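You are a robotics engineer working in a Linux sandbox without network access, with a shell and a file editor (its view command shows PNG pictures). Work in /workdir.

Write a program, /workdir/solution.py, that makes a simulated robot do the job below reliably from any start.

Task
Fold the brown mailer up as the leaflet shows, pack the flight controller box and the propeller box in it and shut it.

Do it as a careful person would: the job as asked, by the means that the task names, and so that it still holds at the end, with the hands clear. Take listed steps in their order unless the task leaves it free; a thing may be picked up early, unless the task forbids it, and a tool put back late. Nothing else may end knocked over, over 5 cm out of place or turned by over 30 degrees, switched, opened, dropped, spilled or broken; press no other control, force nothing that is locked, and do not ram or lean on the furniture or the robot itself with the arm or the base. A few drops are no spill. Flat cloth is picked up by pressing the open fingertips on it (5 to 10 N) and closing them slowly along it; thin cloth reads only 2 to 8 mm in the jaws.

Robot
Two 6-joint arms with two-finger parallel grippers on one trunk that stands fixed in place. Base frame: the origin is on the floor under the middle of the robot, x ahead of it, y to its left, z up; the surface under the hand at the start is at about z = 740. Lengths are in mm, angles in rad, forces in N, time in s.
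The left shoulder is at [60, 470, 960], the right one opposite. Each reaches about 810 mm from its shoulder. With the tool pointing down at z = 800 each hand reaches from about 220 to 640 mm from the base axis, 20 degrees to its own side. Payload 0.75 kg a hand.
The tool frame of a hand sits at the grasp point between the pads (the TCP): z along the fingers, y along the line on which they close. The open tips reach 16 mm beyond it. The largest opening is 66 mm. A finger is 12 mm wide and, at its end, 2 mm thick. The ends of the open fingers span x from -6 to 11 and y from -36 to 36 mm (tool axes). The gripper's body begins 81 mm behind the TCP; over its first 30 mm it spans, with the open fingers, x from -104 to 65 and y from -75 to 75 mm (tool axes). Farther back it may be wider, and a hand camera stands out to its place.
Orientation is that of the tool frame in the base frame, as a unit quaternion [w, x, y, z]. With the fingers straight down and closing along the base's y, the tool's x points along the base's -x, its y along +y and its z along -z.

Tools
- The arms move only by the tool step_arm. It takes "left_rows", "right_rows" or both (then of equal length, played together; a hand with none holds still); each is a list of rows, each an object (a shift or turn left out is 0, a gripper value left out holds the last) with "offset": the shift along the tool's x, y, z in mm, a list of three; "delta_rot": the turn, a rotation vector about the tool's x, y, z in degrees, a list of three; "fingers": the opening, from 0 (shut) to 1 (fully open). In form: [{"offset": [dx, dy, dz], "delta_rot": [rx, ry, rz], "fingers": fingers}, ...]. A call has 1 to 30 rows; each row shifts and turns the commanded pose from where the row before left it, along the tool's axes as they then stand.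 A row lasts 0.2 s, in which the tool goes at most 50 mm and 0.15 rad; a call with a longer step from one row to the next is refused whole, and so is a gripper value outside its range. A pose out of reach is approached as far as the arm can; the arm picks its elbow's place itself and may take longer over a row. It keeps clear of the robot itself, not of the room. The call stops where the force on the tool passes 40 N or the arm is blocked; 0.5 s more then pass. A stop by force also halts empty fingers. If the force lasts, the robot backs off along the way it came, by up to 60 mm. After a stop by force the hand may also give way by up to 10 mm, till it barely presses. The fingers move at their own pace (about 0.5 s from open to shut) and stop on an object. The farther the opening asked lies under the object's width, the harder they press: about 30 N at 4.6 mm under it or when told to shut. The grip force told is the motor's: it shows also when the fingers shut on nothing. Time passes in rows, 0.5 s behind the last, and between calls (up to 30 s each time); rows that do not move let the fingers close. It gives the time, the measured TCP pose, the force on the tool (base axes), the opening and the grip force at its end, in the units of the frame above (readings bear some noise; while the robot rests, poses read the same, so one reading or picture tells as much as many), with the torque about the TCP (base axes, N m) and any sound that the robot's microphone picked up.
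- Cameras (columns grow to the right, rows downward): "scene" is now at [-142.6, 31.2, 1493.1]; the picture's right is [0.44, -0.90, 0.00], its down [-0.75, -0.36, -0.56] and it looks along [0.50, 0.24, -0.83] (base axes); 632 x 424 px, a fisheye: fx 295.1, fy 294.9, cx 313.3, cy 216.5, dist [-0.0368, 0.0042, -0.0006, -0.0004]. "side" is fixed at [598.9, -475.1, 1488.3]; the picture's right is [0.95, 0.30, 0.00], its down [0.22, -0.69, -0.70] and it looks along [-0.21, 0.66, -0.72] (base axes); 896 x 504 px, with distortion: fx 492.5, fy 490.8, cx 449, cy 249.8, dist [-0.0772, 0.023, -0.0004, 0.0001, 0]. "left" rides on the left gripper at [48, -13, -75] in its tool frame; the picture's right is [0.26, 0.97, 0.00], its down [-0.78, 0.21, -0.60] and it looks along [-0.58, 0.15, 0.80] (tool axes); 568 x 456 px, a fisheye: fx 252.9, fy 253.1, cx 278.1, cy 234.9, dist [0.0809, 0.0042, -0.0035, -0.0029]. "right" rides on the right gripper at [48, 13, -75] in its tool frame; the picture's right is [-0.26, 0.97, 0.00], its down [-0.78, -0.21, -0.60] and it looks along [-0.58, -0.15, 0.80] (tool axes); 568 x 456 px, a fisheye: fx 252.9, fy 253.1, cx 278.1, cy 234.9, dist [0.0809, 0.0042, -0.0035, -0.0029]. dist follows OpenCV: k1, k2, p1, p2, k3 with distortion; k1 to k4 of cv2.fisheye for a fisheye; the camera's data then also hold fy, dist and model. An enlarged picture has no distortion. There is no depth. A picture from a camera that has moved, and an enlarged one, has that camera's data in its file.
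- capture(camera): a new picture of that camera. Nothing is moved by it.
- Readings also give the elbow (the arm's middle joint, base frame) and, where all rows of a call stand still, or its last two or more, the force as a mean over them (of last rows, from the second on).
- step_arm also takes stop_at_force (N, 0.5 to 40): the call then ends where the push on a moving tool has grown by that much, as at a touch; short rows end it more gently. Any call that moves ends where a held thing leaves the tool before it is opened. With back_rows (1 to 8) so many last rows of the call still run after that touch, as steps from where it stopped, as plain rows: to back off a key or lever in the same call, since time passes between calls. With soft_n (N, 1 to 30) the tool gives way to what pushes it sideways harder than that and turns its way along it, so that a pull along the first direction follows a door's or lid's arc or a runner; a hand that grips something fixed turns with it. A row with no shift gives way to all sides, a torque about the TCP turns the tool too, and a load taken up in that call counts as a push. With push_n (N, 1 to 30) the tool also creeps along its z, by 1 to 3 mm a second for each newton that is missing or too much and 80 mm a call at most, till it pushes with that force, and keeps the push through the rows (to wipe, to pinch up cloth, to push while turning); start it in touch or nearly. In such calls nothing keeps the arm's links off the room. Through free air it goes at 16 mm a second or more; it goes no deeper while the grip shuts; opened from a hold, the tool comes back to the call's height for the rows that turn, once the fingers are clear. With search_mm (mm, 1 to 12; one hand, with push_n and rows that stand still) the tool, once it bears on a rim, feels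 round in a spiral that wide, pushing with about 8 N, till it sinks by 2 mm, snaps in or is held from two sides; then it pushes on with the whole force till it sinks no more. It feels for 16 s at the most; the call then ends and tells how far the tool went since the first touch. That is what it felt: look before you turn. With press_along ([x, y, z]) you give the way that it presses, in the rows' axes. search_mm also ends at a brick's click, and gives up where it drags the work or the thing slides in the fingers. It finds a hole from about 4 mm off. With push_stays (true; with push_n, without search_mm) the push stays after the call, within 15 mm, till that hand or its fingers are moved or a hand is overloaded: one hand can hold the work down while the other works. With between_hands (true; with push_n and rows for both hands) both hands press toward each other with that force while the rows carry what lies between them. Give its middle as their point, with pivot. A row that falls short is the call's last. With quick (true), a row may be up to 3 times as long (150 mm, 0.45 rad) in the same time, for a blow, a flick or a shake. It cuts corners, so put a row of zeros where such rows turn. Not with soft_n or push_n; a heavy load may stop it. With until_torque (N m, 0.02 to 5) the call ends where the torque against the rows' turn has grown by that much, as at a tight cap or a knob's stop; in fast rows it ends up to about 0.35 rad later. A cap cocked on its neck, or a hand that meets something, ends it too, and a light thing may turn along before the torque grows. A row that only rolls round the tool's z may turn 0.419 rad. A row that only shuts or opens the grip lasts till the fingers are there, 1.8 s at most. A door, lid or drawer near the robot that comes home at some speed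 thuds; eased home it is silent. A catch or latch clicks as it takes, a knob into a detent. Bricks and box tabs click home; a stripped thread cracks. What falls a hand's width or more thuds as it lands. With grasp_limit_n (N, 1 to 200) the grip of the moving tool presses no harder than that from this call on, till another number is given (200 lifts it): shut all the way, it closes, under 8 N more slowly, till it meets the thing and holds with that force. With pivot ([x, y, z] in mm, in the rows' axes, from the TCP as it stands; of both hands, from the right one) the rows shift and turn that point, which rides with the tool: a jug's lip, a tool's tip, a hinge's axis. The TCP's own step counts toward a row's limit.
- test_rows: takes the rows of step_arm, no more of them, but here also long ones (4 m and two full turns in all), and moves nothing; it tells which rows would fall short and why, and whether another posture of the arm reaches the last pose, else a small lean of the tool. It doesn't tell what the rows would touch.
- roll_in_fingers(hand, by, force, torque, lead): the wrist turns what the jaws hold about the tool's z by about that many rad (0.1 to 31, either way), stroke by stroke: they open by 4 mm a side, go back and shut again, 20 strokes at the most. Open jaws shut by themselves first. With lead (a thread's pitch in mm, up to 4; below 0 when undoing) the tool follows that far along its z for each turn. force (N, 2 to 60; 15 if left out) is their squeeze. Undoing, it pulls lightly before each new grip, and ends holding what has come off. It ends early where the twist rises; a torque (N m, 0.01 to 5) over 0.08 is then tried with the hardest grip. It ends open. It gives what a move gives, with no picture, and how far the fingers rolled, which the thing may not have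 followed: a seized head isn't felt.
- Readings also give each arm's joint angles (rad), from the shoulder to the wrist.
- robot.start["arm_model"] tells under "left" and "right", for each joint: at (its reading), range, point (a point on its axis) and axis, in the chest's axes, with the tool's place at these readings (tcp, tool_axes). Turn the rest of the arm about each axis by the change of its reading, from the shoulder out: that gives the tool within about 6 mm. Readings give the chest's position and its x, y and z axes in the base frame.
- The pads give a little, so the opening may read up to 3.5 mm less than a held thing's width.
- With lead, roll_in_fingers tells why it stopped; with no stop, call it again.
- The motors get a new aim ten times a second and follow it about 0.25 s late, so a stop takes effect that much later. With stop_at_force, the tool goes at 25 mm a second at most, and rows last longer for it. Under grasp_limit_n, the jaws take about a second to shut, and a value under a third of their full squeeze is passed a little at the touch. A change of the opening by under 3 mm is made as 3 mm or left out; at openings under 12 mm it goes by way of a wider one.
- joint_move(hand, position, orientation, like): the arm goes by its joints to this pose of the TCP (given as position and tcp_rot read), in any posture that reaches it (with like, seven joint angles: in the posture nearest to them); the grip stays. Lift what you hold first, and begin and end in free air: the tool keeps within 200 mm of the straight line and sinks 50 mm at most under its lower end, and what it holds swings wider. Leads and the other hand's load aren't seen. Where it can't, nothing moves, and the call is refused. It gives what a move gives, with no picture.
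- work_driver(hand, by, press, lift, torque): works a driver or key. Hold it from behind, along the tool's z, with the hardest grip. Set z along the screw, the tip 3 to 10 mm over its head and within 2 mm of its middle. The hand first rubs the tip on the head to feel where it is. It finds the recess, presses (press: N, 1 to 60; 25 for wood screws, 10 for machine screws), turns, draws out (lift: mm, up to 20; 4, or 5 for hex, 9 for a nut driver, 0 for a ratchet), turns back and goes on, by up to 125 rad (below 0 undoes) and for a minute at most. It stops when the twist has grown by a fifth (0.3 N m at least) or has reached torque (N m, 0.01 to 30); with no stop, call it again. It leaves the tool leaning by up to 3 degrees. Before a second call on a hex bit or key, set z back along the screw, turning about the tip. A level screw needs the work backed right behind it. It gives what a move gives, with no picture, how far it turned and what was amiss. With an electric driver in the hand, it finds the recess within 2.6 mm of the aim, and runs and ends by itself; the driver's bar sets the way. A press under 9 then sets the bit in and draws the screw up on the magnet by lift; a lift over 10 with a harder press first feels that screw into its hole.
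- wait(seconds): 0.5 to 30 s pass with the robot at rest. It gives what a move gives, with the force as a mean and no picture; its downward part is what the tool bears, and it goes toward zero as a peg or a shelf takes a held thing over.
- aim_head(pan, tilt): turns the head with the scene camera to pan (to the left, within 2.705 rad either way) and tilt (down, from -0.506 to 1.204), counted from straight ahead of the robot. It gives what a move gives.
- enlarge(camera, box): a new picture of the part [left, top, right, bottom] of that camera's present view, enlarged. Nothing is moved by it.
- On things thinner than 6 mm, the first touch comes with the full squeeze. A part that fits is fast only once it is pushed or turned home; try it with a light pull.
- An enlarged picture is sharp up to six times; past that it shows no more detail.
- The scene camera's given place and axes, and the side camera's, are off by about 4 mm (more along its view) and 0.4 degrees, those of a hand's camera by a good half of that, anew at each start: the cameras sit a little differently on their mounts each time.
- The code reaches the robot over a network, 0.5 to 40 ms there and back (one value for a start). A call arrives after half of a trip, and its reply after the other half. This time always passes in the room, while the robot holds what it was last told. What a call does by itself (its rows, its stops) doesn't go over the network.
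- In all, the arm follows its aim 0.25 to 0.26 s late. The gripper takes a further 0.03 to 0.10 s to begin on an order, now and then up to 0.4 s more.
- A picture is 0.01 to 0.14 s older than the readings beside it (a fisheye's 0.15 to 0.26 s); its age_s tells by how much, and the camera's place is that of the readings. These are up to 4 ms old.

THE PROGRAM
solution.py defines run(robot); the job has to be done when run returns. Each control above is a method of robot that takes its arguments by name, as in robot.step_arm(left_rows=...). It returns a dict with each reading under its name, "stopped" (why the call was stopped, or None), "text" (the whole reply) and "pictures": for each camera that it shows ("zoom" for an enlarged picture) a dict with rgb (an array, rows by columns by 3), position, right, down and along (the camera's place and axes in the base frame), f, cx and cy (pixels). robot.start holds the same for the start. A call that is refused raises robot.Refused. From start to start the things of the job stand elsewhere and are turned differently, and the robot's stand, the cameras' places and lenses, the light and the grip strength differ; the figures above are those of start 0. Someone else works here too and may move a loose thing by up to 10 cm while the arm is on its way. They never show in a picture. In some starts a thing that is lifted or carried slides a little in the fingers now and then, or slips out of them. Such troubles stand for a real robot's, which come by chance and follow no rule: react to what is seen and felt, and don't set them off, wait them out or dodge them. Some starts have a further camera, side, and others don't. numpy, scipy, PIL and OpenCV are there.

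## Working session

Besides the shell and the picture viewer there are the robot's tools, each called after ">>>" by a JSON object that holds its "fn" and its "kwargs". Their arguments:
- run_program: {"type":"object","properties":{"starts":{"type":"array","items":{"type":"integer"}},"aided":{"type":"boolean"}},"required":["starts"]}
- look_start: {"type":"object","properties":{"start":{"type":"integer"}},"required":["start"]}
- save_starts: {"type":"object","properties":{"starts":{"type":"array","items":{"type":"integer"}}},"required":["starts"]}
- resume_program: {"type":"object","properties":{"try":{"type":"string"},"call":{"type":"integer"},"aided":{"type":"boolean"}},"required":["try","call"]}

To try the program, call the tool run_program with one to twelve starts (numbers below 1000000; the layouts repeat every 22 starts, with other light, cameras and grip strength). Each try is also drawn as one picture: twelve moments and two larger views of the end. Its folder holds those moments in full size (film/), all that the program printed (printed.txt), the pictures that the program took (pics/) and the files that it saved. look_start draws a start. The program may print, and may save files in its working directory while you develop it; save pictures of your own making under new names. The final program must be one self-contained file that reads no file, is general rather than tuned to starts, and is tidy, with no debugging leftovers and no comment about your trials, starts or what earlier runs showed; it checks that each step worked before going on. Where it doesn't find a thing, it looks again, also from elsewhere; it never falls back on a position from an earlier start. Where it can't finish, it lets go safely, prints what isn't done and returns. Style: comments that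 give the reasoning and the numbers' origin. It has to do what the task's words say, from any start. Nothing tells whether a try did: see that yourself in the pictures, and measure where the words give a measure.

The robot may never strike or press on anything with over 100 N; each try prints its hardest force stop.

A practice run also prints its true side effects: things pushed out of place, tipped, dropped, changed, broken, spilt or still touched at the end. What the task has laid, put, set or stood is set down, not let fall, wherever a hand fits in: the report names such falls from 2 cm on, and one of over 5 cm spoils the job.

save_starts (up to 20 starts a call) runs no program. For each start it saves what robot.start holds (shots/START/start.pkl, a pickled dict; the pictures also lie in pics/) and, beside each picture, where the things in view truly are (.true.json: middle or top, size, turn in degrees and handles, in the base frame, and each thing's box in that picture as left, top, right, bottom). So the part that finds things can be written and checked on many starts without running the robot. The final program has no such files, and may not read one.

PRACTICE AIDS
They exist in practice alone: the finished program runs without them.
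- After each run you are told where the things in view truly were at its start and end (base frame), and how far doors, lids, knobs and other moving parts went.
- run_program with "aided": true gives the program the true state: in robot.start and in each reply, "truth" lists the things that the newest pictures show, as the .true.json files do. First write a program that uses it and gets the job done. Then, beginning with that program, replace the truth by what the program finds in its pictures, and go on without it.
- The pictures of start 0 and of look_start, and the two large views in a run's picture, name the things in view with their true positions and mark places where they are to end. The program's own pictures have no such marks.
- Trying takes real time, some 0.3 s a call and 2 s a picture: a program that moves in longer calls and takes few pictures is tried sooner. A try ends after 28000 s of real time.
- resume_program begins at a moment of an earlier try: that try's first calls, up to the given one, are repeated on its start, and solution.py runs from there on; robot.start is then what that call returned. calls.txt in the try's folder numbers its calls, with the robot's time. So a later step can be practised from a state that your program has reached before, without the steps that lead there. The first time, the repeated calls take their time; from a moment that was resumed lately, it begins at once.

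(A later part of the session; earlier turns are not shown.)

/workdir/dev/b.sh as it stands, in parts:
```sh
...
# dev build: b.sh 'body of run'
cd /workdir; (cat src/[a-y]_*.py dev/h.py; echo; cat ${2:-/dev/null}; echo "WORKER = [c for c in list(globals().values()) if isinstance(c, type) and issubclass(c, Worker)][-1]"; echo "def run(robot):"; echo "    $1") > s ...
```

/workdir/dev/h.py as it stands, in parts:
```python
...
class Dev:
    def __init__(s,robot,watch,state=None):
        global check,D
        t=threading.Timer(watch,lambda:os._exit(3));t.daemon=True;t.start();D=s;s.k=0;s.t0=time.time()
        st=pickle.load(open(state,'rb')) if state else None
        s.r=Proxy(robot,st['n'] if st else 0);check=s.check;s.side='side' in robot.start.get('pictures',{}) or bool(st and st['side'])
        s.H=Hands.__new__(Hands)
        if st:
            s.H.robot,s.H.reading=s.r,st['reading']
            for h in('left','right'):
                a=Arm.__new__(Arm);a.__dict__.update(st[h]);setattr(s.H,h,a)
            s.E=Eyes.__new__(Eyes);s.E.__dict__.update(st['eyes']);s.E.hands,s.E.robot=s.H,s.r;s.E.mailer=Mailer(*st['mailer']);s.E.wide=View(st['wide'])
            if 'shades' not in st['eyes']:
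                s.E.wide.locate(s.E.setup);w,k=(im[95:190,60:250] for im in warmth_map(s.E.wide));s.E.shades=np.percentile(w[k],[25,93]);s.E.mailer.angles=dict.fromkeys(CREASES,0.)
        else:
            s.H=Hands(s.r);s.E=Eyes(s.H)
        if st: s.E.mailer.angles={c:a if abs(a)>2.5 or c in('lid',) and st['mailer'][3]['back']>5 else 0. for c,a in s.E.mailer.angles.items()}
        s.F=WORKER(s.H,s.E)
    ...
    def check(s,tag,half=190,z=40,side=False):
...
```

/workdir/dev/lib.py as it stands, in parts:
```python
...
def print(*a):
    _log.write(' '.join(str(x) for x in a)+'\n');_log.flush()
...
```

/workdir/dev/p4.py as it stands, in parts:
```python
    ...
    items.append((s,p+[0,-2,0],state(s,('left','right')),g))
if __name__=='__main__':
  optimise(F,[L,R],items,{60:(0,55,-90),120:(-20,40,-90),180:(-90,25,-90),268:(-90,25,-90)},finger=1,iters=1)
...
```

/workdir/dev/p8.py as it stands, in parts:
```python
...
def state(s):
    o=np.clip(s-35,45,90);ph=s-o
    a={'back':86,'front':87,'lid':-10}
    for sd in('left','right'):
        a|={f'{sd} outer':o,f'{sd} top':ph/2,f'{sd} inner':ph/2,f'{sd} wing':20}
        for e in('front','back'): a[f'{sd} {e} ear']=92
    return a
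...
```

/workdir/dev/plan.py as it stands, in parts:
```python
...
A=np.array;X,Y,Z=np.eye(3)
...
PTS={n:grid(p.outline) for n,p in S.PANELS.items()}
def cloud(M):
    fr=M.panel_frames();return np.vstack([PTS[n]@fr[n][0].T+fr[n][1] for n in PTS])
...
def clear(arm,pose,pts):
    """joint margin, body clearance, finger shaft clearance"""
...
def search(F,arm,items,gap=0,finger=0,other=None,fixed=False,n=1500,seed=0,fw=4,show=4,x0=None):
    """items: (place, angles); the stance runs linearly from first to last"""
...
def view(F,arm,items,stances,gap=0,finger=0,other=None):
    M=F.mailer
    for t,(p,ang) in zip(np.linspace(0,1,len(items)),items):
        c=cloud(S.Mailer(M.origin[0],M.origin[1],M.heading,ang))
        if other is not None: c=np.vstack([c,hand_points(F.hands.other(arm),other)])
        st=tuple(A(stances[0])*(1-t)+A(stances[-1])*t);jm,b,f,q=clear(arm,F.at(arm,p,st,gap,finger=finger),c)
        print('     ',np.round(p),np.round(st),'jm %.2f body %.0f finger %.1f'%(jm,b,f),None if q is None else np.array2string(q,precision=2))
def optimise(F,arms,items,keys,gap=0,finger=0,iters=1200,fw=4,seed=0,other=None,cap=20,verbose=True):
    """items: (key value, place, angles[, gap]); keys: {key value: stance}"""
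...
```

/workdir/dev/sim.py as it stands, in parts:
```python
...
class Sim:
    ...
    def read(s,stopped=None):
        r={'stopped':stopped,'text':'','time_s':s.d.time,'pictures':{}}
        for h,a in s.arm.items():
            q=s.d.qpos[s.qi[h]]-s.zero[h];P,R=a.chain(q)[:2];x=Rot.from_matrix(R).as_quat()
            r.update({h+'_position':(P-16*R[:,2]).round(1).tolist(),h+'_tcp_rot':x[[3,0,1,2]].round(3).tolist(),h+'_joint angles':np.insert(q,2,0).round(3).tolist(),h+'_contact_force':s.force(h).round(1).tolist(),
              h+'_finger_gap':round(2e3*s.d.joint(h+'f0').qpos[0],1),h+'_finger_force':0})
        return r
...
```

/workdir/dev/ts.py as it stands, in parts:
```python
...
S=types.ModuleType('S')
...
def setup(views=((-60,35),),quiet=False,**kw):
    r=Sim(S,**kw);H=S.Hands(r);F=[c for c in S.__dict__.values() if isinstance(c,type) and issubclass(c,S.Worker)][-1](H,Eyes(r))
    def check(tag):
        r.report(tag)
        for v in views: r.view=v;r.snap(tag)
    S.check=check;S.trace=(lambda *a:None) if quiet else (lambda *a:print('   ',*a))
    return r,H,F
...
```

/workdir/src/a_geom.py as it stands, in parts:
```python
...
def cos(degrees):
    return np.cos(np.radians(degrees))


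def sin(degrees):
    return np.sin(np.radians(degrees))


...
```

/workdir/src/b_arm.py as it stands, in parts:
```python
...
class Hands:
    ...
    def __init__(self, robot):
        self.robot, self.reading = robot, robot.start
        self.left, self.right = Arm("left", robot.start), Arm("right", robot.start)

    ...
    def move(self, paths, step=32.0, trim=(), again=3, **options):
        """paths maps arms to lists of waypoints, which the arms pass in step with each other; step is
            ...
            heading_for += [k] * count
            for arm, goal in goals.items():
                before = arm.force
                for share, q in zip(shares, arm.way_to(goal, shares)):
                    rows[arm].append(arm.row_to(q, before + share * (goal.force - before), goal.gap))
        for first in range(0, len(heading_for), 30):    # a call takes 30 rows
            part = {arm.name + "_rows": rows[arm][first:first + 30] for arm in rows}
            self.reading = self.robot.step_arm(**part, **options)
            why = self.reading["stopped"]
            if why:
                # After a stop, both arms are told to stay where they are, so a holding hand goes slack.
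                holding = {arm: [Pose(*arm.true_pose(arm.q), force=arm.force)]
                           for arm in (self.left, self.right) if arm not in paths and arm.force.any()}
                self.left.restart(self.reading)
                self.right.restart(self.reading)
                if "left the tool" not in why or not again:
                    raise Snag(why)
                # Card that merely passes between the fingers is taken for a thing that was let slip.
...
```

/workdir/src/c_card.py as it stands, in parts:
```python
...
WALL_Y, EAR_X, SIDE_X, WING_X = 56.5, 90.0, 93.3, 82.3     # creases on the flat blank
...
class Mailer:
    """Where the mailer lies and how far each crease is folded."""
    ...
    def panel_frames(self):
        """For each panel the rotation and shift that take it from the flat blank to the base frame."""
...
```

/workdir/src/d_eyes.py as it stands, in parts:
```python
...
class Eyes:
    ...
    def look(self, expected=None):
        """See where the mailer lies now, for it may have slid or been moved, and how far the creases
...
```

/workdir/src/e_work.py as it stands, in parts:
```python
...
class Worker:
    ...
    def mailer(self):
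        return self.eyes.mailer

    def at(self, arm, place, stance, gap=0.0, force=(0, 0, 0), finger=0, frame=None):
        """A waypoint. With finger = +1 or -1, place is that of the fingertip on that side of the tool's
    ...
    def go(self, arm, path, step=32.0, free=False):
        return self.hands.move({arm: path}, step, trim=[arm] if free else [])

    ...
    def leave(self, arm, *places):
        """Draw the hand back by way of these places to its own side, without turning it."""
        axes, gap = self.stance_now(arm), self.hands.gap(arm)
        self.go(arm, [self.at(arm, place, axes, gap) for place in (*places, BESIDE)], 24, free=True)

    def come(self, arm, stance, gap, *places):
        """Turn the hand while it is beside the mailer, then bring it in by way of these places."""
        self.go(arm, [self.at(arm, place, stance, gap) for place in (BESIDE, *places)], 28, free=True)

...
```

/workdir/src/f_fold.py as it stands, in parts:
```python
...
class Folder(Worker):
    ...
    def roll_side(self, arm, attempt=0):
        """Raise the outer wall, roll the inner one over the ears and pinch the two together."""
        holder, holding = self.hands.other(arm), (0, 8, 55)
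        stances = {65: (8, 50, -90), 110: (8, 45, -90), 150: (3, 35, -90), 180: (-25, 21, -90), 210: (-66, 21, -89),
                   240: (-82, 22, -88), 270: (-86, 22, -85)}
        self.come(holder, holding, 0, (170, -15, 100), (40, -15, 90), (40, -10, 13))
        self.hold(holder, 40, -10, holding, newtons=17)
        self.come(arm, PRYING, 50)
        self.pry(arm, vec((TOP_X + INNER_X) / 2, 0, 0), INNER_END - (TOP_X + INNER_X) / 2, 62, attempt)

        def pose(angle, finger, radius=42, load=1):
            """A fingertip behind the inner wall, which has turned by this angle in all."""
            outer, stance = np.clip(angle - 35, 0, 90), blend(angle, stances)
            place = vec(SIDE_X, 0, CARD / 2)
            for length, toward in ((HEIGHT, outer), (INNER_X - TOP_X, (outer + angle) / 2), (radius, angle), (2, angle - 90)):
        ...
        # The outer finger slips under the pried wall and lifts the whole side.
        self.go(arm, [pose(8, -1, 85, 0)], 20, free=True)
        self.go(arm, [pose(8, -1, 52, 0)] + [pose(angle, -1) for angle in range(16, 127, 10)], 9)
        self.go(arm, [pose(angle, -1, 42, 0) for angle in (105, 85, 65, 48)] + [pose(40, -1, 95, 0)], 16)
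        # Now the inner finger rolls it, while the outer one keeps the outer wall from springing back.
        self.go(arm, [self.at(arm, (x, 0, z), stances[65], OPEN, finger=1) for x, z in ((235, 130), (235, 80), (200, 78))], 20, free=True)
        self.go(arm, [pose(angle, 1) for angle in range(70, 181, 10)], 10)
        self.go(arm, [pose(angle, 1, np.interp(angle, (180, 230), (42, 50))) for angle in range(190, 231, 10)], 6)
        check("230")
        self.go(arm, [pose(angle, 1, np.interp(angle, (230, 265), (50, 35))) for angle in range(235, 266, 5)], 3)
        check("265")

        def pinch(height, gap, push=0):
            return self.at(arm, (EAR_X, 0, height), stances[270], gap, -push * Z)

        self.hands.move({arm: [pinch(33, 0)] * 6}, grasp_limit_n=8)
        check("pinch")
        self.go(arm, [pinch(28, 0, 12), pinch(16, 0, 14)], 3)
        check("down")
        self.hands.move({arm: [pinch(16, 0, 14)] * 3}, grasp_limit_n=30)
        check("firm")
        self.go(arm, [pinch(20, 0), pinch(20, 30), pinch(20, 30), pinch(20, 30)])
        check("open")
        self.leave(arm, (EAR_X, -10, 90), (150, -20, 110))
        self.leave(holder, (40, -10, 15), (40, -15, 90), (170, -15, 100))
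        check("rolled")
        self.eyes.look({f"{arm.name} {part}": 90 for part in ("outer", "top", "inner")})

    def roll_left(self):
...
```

```bash
cd /workdir && python3 - <<'E'
p='src/f_fold.py';s=open(p).read()
i=s.index('        self.hands.move({arm: [pinch(33, 0)] * 6}, grasp_limit_n=8)');j=s.index('        self.leave(arm, (EAR_X, -10, 90)')
s=s[:i]+'''        for push in (14, 18, 22):
            self.hands.move({arm: [pinch(33, 0)] * 5}, grasp_limit_n=30)
            self.hands.move({arm: [pinch(33, 0), pinch(28, 0, push - 2), pinch(16, 0, push)]}, 3, grasp_limit_n=push / 2 + 2)
            check("down")
            self.hands.move({arm: [pinch(20, 0), pinch(20, 24), pinch(20, 24)]}, grasp_limit_n=30)
            if self.hands.clicks >= clicks + 2:
                break
            self.go(arm, [pinch(33, 18)], 8)
'''+s[j:]
s=s.replace('''        self.come(holder, holding, 0, (170, -15, 100), (40, -15, 90), (40, -10, 13))
''','''        clicks = self.hands.clicks
        self.come(holder, holding, 0, (170, -15, 100), (40, -15, 90), (40, -10, 13))
''').replace('''        check("230")
''','').replace('''        check("rolled")
        self.eyes.look({f"{arm.name} {part}": 90 for part in ("outer", "top", "inner")})
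''','''        self.mailer.angles |= {f"{arm.name} {part}": angle for part, angle in
                               (("outer", 90), ("top", 80), ("inner", 100), ("front ear", 90), ("back ear", 90))}
        self.mailer.angles |= {"front": 88, "back": 88}
        self.eyes.look()
''')
open(p,'w').write(s)
p='src/b_arm.py';s=open(p).read()
s=s.replace("self.robot, self.reading = robot, robot.start\n","self.robot, self.reading, self.clicks = robot, robot.start, 0\n")
s=s.replace('''            why = self.reading["stopped"]
''','''            self.clicks += sum(line.count("click") for line in re.findall(r"heard:.*", self.reading["text"]))
            why = self.reading["stopped"]
''')
open(p,'w').write(s)
p='dev/h.py';s=open(p).read()
s=s.replace("s.H.robot,s.H.reading=s.r,st['reading']","s.H.robot,s.H.reading,s.H.clicks=s.r,st['reading'],0")
open(p,'w').write(s)
E
cat > dev/p9.py <<'E'
from plan import *
r,H,F=setup(pose=(374,80,-92))
L,R=H.left,H.right
u=lambda a:A([0,-S.sin(a),S.cos(a)])
HI=A([0,56.5,64.3])
def state(**k):
    a={'back':88,'front':88}
    for sd in('left','right'):
        a|={f'{sd} outer':90,f'{sd} top':80,f'{sd} inner':100}
        for e in('front','back'): a[f'{sd} {e} ear']=90
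    return a|{n.replace('_',' '):v for n,v in k.items()}
def grip(th,ph,al,s,x=55,rho=38):
    z=-(S.cos(al)*X+S.sin(al)*u(th+ph));y=s*u(th+ph+90);return HI+109.6*u(th)+rho*u(th+ph)+x*X,A([np.cross(y,z),y,z]).T
if __name__=='__main__':
  for s in(1,-1):
   for al in(0,15):
    print('s',s,'al',al)
    for th,ph,w in((-18,0,0),(0,0,0),(-10,60,0),(-18,100,0),(-18,128,0),(-18,72,95),(0,72,95),(30,75,95),(55,75,95)):
        p,ax=grip(th,ph,al,s);out=f'  {th} {ph} {np.round(p)} D405 {np.round(-ax[:,0],1)}'
        for arm in(L,R):
            c=cloud(S.Mailer(374,80,-92,state(lid=th,flap=0 if ph==0 else 0,left_wing=w,right_wing=w)))
            M=S.Mailer(374,80,-92,state(lid=th,flap=ph,left_wing=w,right_wing=w));fr=M.panel_frames();c=np.vstack([PTS[n]@fr[n][0].T+fr[n][1] for n in PTS if n!='flap'])
            jm,b,f,q=clear(arm,F.at(arm,p,ax,3),c);out+=f' | {arm.name[0]} jm{jm:.2f} b{b:.0f} f{f:.0f} {np.round(q[3:],1)}'
        print(out)
E
cd dev; python3 p9.py
```

```text
s 1 al 0
  -18 0 [ 55. 102. 205.] D405 [-0.   0.3  1. ] | l jm0.77 b6 f24 [ 1.7  1.4 -2.1] | r jm0.97 b6 f24 [ 2.   1.1 -2. ]
  0 0 [ 55.  56. 212.] D405 [-0.  0.  1.] | l jm0.55 b6 f25 [ 1.8  1.4 -2.5] | r jm0.57 b6 f25 [ 2.1  1.1 -2.4]
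  -10 60 [ 55.  46. 197.] D405 [-0.  -0.8  0.6] | l jm0.14 b4 f28 [1.8 1.4 2.9] | r jm0.11 b4 f28 [2.1 1.1 2.9]
  -18 100 [ 55.  53. 174.] D405 [-0.  -1.   0.1] | l jm0.74 b4 f12 [1.8 1.4 2.3] | r jm0.70 b4 f14 [2.1 1.1 2.3]
  -18 128 [ 55.  55. 156.] D405 [ 0.  -0.9 -0.3] | l jm0.74 b9 f0 [1.8 1.4 1.8] | r jm0.87 b9 f0 [2.1 1.1 1.8]
  -18 72 [ 55.  60. 191.] D405 [-0.  -0.8  0.6] | l jm0.19 b58 f9 [1.8 1.4 2.8] | r jm0.16 b58 f9 [2.1 1.1 2.9]
  0 72 [ 55.  20. 186.] D405 [-0.  -1.   0.3] | l jm0.61 b58 f10 [1.8 1.4 2.4] | r jm0.58 b58 f10 [2.2 1.1 2.4]
  30 75 [ 55. -35. 149.] D405 [ 0.  -1.  -0.3] | l jm0.71 b41 f10 [1.9 1.5 1.6] | r jm0.66 b27 f10 [2.3 1.2 1.7]
  55 75 [ 55. -62. 103.] D405 [ 0.  -0.8 -0.6] | l jm0.65 b8 f9 [2.  1.5 1. ] | r jm0.57 b8 f9 [2.4 1.3 1.1]
s 1 al 15
  -18 0 [ 55. 102. 205.] D405 [-0.3  0.3  0.9] | l jm0.88 b29 f33 [ 1.5  1.3 -1.8] | r jm0.86 b29 f33 [ 1.6  1.  -1.7]
  0 0 [ 55.  56. 212.] D405 [-0.3  0.   1. ] | l jm0.76 b29 f34 [ 1.6  1.2 -2.3] | r jm0.73 b29 f34 [ 1.8  0.9 -2.2]
  -10 60 [ 55.  46. 197.] D405 [-0.3 -0.7  0.6] | l jm0.16 b23 f39 [1.9 1.1 2.9] | r jm0.19 b23 f39 [2.3 0.8 2.8]
  -18 100 [ 55.  53. 174.] D405 [-0.3 -1.   0.1] | l jm0.90 b17 f27 [2.1 1.3 2.1] | r jm0.50 b17 f27 [2.5 1.  2.1]
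  -18 128 [ 55.  55. 156.] D405 [-0.3 -0.9 -0.3] | l jm0.72 b13 f10 [2.1 1.4 1.6] | r jm0.45 b13 f9 [2.6 1.2 1.5]
  -18 72 [ 55.  60. 191.] D405 [-0.3 -0.8  0.6] | l jm0.24 b67 f13 [1.9 1.1 2.8] | r jm0.26 b67 f13 [2.3 0.8 2.8]
  0 72 [ 55.  20. 186.] D405 [-0.3 -0.9  0.3] | l jm0.73 b67 f14 [2.1 1.2 2.3] | r jm0.47 b67 f14 [2.5 0.9 2.2]
  30 75 [ 55. -35. 149.] D405 [-0.3 -0.9 -0.3] | l jm0.63 b10 f12 [2.3 1.5 1.4] | r jm0.23 b4 f12 [2.8 1.2 1.5]
  55 75 [ 55. -62. 103.] D405 [-0.3 -0.7 -0.6] | l jm0.39 b-16 f10 [2.2 1.8 0.8] | r jm0.22 b-16 f10 [2.8 1.5 1. ]
s -1 al 0
  -18 0 [ 55. 102. 205.] D405 [ 0.  -0.3 -1. ] | l jm0.77 b31 f20 [1.7 1.4 1.1] | r jm0.97 b31 f20 [2.  1.1 1.1]
  0 0 [ 55.  56. 212.] D405 [ 0. -0. -1.] | l jm0.77 b31 f21 [1.8 1.4 0.7] | r jm0.92 b31 f21 [2.1 1.1 0.7]
  -10 60 [ 55.  46. 197.] D405 [-0.   0.8 -0.6] | l jm0.76 b32 f20 [ 1.8  1.4 -0.3] | r jm0.88 b32 f20 [ 2.1  1.1 -0.2]
  -18 100 [ 55.  53. 174.] D405 [-0.   1.  -0.1] | l jm0.75 b12 f5 [ 1.8  1.4 -0.9] | r jm0.88 b12 f6 [ 2.1  1.1 -0.8]
  -18 128 [ 55.  55. 156.] D405 [-0.   0.9  0.3] | l jm0.74 b9 f-3 [ 1.8  1.4 -1.4] | r jm0.87 b9 f-2 [ 2.1  1.1 -1.3]
  -18 72 [ 55.  60. 191.] D405 [-0.   0.8 -0.6] | l jm0.76 b65 f7 [ 1.8  1.4 -0.3] | r jm0.91 b65 f7 [ 2.1  1.1 -0.3]
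  0 72 [ 55.  20. 186.] D405 [-0.   1.  -0.3] | l jm0.75 b65 f7 [ 1.8  1.4 -0.7] | r jm0.82 b65 f7 [ 2.2  1.1 -0.7]
  30 75 [ 55. -35. 149.] D405 [-0.   1.   0.3] | l jm0.71 b52 f7 [ 1.9  1.5 -1.5] | r jm0.66 b52 f7 [ 2.3  1.2 -1.5]
  55 75 [ 55. -62. 103.] D405 [-0.   0.8  0.6] | l jm0.65 b33 f8 [ 2.   1.5 -2.1] | r jm0.57 b33 f8 [ 2.4  1.3 -2. ]
s -1 al 15
  -18 0 [ 55. 102. 205.] D405 [ 0.3 -0.3 -0.9] | l jm0.88 b50 f30 [1.5 1.3 1.3] | r jm0.86 b50 f30 [1.6 1.  1.5]
  0 0 [ 55.  56. 212.] D405 [ 0.3 -0.  -1. ] | l jm0.99 b50 f30 [1.6 1.2 0.9] | r jm0.73 b50 f30 [1.8 0.9 1. ]
  -10 60 [ 55.  46. 197.] D405 [ 0.3  0.7 -0.6] | l jm0.98 b48 f35 [ 1.9  1.1 -0.3] | r jm0.68 b48 f35 [ 2.3  0.8 -0.3]
  -18 100 [ 55.  53. 174.] D405 [ 0.3  1.  -0.1] | l jm0.90 b34 f21 [ 2.1  1.3 -1. ] | r jm0.50 b34 f21 [ 2.5  1.  -1.1]
  -18 128 [ 55.  55. 156.] D405 [0.3 0.9 0.3] | l jm0.72 b13 f7 [ 2.1  1.4 -1.6] | r jm0.45 b13 f7 [ 2.6  1.2 -1.6]
  -18 72 [ 55.  60. 191.] D405 [ 0.3  0.8 -0.6] | l jm1.01 b68 f12 [ 1.9  1.1 -0.4] | r jm0.69 b68 f12 [ 2.3  0.8 -0.4]
  0 72 [ 55.  20. 186.] D405 [ 0.3  0.9 -0.3] | l jm0.84 b68 f12 [ 2.1  1.2 -0.9] | r jm0.47 b68 f12 [ 2.5  0.9 -0.9]
  30 75 [ 55. -35. 149.] D405 [0.3 0.9 0.3] | l jm0.63 b45 f12 [ 2.3  1.5 -1.7] | r jm0.23 b45 f12 [ 2.8  1.2 -1.7]
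  55 75 [ 55. -62. 103.] D405 [0.3 0.7 0.6] | l jm0.39 b14 f10 [ 2.2  1.8 -2.3] | r jm0.22 b1 f10 [ 2.8  1.5 -2.2]
```

```bash
cd /workdir/dev && cat > p10.py <<'E'
from p9 import *
import sys
if sys.argv[1]=='wing':
    items=[]
    for w in range(-30,171,20):
        along=A([S.cos(w),-S.sin(w),0]);inw=A([-S.sin(w),-S.cos(w),0])
        p=A([82.3,56.5,64.3+62])+42*along+np.interp(w,(90,150),(-4,0))*inw
        items.append((w,p,state(lid=0,flap=72,left_wing=max(w,-5),right_wing=max(w,-5))))
    optimise(F,[L,R],items,{20:(8,70,-22),95:(-3,70,-19),170:(-25,72,-33)},iters=900)
else:
    items=[]
    for th,ph in((25,70),(35,90),(45,110),(55,118),(66,118)):
        p=HI+109.6*u(th)+32*u(th+ph)-2*u(th+ph+90)+30*X
        items.append((th,p,state(lid=th,flap=ph,left_wing=92,right_wing=92)))
    optimise(F,[L],items,{25:(-25,70,-20),66:(-28,62,-20)},iters=700)
    print('brace');search(F,R,[(A([50,60,42]),state(lid=t,flap=90,left_wing=92,right_wing=92)) for t in(20,60)],fixed=True,n=400,show=3,x0=[20,55,0,0,0,0])
    print('press');search(F,L,[(HI+85*u(t)-2*u(t+90)+20*X,state(lid=t,flap=95,left_wing=92,right_wing=92)) for t in(55,90)],fixed=True,n=400,show=3,x0=[-25,45,-20,0,0,0])
E
(timeout 550 python3 p10.py wing > /tmp/a.txt &  timeout 550 python3 p10.py t > /tmp/b.txt; wait); cat /tmp/a.txt; echo; cat /tmp/b.txt
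```

```text
cost 0.41 {20: (24, 92, 20), 95: (6, 87, 0), 170: (-15, 75, -13)}
   -30 [117  81 126] [24 92 20] | l jm0.38 b55 f14 q3 1.4 q5 -2.3 | r jm0.40 b55 f14 q3 1.6 q5 -2.2
   -10 [123  68 126] [24 92 20] | l jm0.38 b55 f3 q3 1.4 q5 -2.4 | r jm0.53 b55 f3 q3 1.6 q5 -2.3
   10 [124  53 126] [24 92 20] | l jm0.39 b55 f5 q3 1.4 q5 -2.4 | r jm0.63 b55 f5 q3 1.7 q5 -2.3
   30 [121  39 126] [21 91 18] | l jm0.44 b57 f8 q3 1.4 q5 -2.5 | r jm0.65 b57 f8 q3 1.7 q5 -2.4
   50 [112  27 126] [16 90 12] | l jm0.51 b59 f11 q3 1.4 q5 -2.5 | r jm0.59 b59 f11 q3 1.8 q5 -2.4
   70 [100  18 126] [12 88  7] | l jm0.46 b61 f15 q3 1.5 q5 -2.6 | r jm0.54 b61 f15 q3 1.9 q5 -2.5
   90 [ 86  14 126] [ 7 87  2] | l jm0.43 b63 f15 q3 1.6 q5 -2.6 | r jm0.50 b63 f16 q3 2.0 q5 -2.5
   110 [ 70  16 126] [ 1 84 -2] | l jm0.38 b67 f13 q3 1.7 q5 -2.6 | r jm0.45 b67 f13 q3 2.1 q5 -2.6
   130 [ 56  23 126] [-4 81 -6] | l jm0.34 b56 f10 q3 1.9 q5 -2.7 | r jm0.39 b56 f10 q3 2.2 q5 -2.6
   150 [ 46  36 126] [-10  78  -9] | l jm0.31 b46 f6 q3 2.0 q5 -2.7 | r jm0.34 b46 f7 q3 2.3 q5 -2.7
   170 [ 41  49 126] [-15  75 -13] | l jm0.29 b42 f3 q3 2.1 q5 -2.7 | r jm0.29 b42 f3 q3 2.4 q5 -2.7

cost 0.21 {25: (-20, 51, -41), 66: (-30, 72, -49)}
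   25 [ 30 -22 163] [-20  51 -41] | l jm0.30 b55 f3 q3 1.6 q5 -1.6
   35 [ 30 -34 137] [-23  56 -43] | l jm0.38 b50 f6 q3 2.2 q5 -2.2
   45 [ 30 -36 114] [-25  61 -45] | l jm0.49 b41 f5 q3 2.5 q5 -2.5
   55 [ 30 -39  96] [-27  67 -47] | l jm0.30 b38 f2 q3 2.7 q5 -2.7
   66 [ 30 -43  77] [-30  72 -49] | l jm0.17 b13 f1 q3 2.8 q5 -2.8
brace
  score 10.9 [32. 57. 11.] 
  score 10.9 [30. 60. 13.] 
  score 10.9 [32. 56. 11.] 
      [32. 57. 11.] jm 0.10 body 35 finger 1.6 [ 0.64  1.17  0.82  1.06  1.25 -1.5 ]
      [32. 57. 11.] jm 0.10 body 35 finger 1.6 [ 0.64  1.17  0.82  1.06  1.25 -1.5 ]
press
  score 26.2 [  3.   6. -27.] 
  score 26.2 [-12.  -6. -12.] 
  score 26.2 [ 15.  -1. -13.] 
      [  3.   6. -27.] jm 0.94 body 64 finger 5.6 [ 0.85  0.48  1.54  0.08  1.06 -0.33]
      [  3.   6. -27.] jm 0.79 body 77 finger 11.4 [ 0.88  0.53  1.64  0.09  0.91 -0.32]
```

```bash
cd /workdir/dev && cat > p10.py <<'E'
from p9 import *
items=[]
for w in range(-30,171,20):
    along=A([S.cos(w),-S.sin(w),0]);inw=A([-S.sin(w),-S.cos(w),0])
    p=A([82.3,56.5,64.3+62])+42*along+np.interp(w,(90,150),(-4,0))*inw
    items.append((w,p,state(lid=0,flap=72,left_wing=max(w,-5),right_wing=max(w,-5))))
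optimise(F,[L,R],items,{20:(22,85,-68),95:(0,85,-90),170:(-14,88,-104)},iters=1)
for br in((40,22,-90),(20,25,-90),(60,15,-90)):
  print('brace',br);view(F,L,[(A([0,63,36]),state(lid=t,flap=90,left_wing=92,right_wing=92)) for t in(15,60)],[br],gap=60)
items=[]
for th,ph in((15,70),(25,70),(35,90),(45,110),(55,118),(66,118)):
    p=HI+109.6*u(th)+32*u(th+ph)-2*u(th+ph+90)
    items.append((th,p,state(lid=th,flap=ph,left_wing=92,right_wing=92)))
for f in(1,-1):
  optimise(F,[R],items,{25:(-55,28,0),66:(-62,24,0)},iters=1,gap=66,finger=f,other=((0,63,36),(40,22,-90),60))
E
python3 p10.py
```

```text
cost 0.55 {20: (22, 85, -68), 95: (0, 85, -90), 170: (-14, 88, -104)}
   -30 [117  81 126] [ 22  85 -68] | l jm0.48 b55 f12 q3 1.3 q5 -0.8 | r jm0.64 b55 f12 q3 1.6 q5 -0.7
   -10 [123  68 126] [ 22  85 -68] | l jm0.48 b55 f3 q3 1.3 q5 -0.8 | r jm0.74 b42 f3 q3 1.6 q5 -0.7
   10 [124  53 126] [ 22  85 -68] | l jm0.49 b55 f4 q3 1.3 q5 -0.9 | r jm0.75 b42 f4 q3 1.6 q5 -0.8
   30 [121  39 126] [ 19  85 -71] | l jm0.54 b55 f7 q3 1.4 q5 -0.9 | r jm0.80 b42 f7 q3 1.7 q5 -0.8
   50 [112  27 126] [ 13  85 -77] | l jm0.63 b55 f10 q3 1.4 q5 -1.0 | r jm0.87 b55 f10 q3 1.8 q5 -0.9
   70 [100  18 126] [  7  85 -83] | l jm0.70 b55 f14 q3 1.6 q5 -1.1 | r jm0.95 b55 f14 q3 1.9 q5 -1.0
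   90 [ 86  14 126] [  1  85 -89] | l jm0.76 b55 f16 q3 1.7 q5 -1.2 | r jm0.89 b55 f16 q3 2.1 q5 -1.1
   110 [ 70  16 126] [ -3  86 -93] | l jm0.79 b54 f12 q3 1.8 q5 -1.2 | r jm0.75 b54 f14 q3 2.2 q5 -1.1
   130 [ 56  23 126] [ -7  86 -97] | l jm0.81 b53 f9 q3 2.0 q5 -1.2 | r jm0.65 b53 f11 q3 2.4 q5 -1.2
   150 [ 46  36 126] [ -10   87 -100] | l jm0.84 b42 f5 q3 2.1 q5 -1.2 | r jm0.55 b42 f6 q3 2.4 q5 -1.2
   170 [ 41  49 126] [ -14   88 -104] | l jm0.85 b34 f1 q3 2.1 q5 -1.3 | r jm0.46 b34 f1 q3 2.5 q5 -1.2
brace (40, 22, -90)
      [ 0 63 36] [ 40.  22. -90.] jm 0.81 body -9 finger -2.9 [0.66 0.89 1.11 0.41 1.2  0.46]
      [ 0 63 36] [ 40.  22. -90.] jm 0.81 body 36 finger -2.9 [0.66 0.89 1.11 0.41 1.2  0.46]
brace (20, 25, -90)
      [ 0 63 36] [ 20.  25. -90.] jm 0.86 body -4 finger -7.7 [0.64 0.8  1.32 0.52 0.98 0.32]
      [ 0 63 36] [ 20.  25. -90.] jm 0.86 body 24 finger -7.7 [0.64 0.8  1.32 0.52 0.98 0.32]
brace (60, 15, -90)
      [ 0 63 36] [ 60.  15. -90.] jm 0.66 body -11 finger -2.1 [0.71 0.95 0.96 0.25 1.33 0.6 ]
      [ 0 63 36] [ 60.  15. -90.] jm 0.66 body 37 finger -2.1 [0.71 0.95 0.96 0.25 1.33 0.6 ]
cost 0.19 {25: (-55, 28, 0), 66: (-64, 27, 1)}
   15 [  0  -4 175] [-55  28   0] | r jm0.52 b61 f7 q3 -0.3 q5 -0.4
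   25 [  0 -22 163] [-55  28   0] | r jm0.63 b63 f9 q3 -0.3 q5 -0.3
   35 [  0 -34 137] [-57  28   0] | r jm0.70 b62 f13 q3 -0.3 q5 -0.3
   45 [  0 -36 114] [-59  28   1] | r jm0.72 b47 f5 q3 -0.3 q5 -0.2
   55 [  0 -39  96] [-61  27   1] | r jm0.73 b41 f1 q3 -0.4 q5 -0.2
   66 [  0 -43  77] [-64  27   1] | r jm0.73 b39 f5 q3 -0.4 q5 -0.2
cost 0.27 {25: (-55, 28, 0), 66: (-62, 24, 0)}
   15 [  0  -4 175] [-55  28   0] | r jm0.76 b63 f9 q3 -0.3 q5 -0.2
   25 [  0 -22 163] [-55  28   0] | r jm0.82 b65 f10 q3 -0.4 q5 -0.2
   35 [  0 -34 137] [-57  27   0] | r jm0.82 b53 f11 q3 -0.4 q5 -0.1
   45 [  0 -36 114] [-58  26   0] | r jm0.80 b31 f8 q3 -0.4 q5 -0.1
   55 [  0 -39  96] [-60  25   0] | r jm0.80 b15 f5 q3 -0.4 q5 -0.1
   66 [  0 -43  77] [-62  24   0] | r jm0.80 b11 f0 q3 -0.4 q5 -0.1
```

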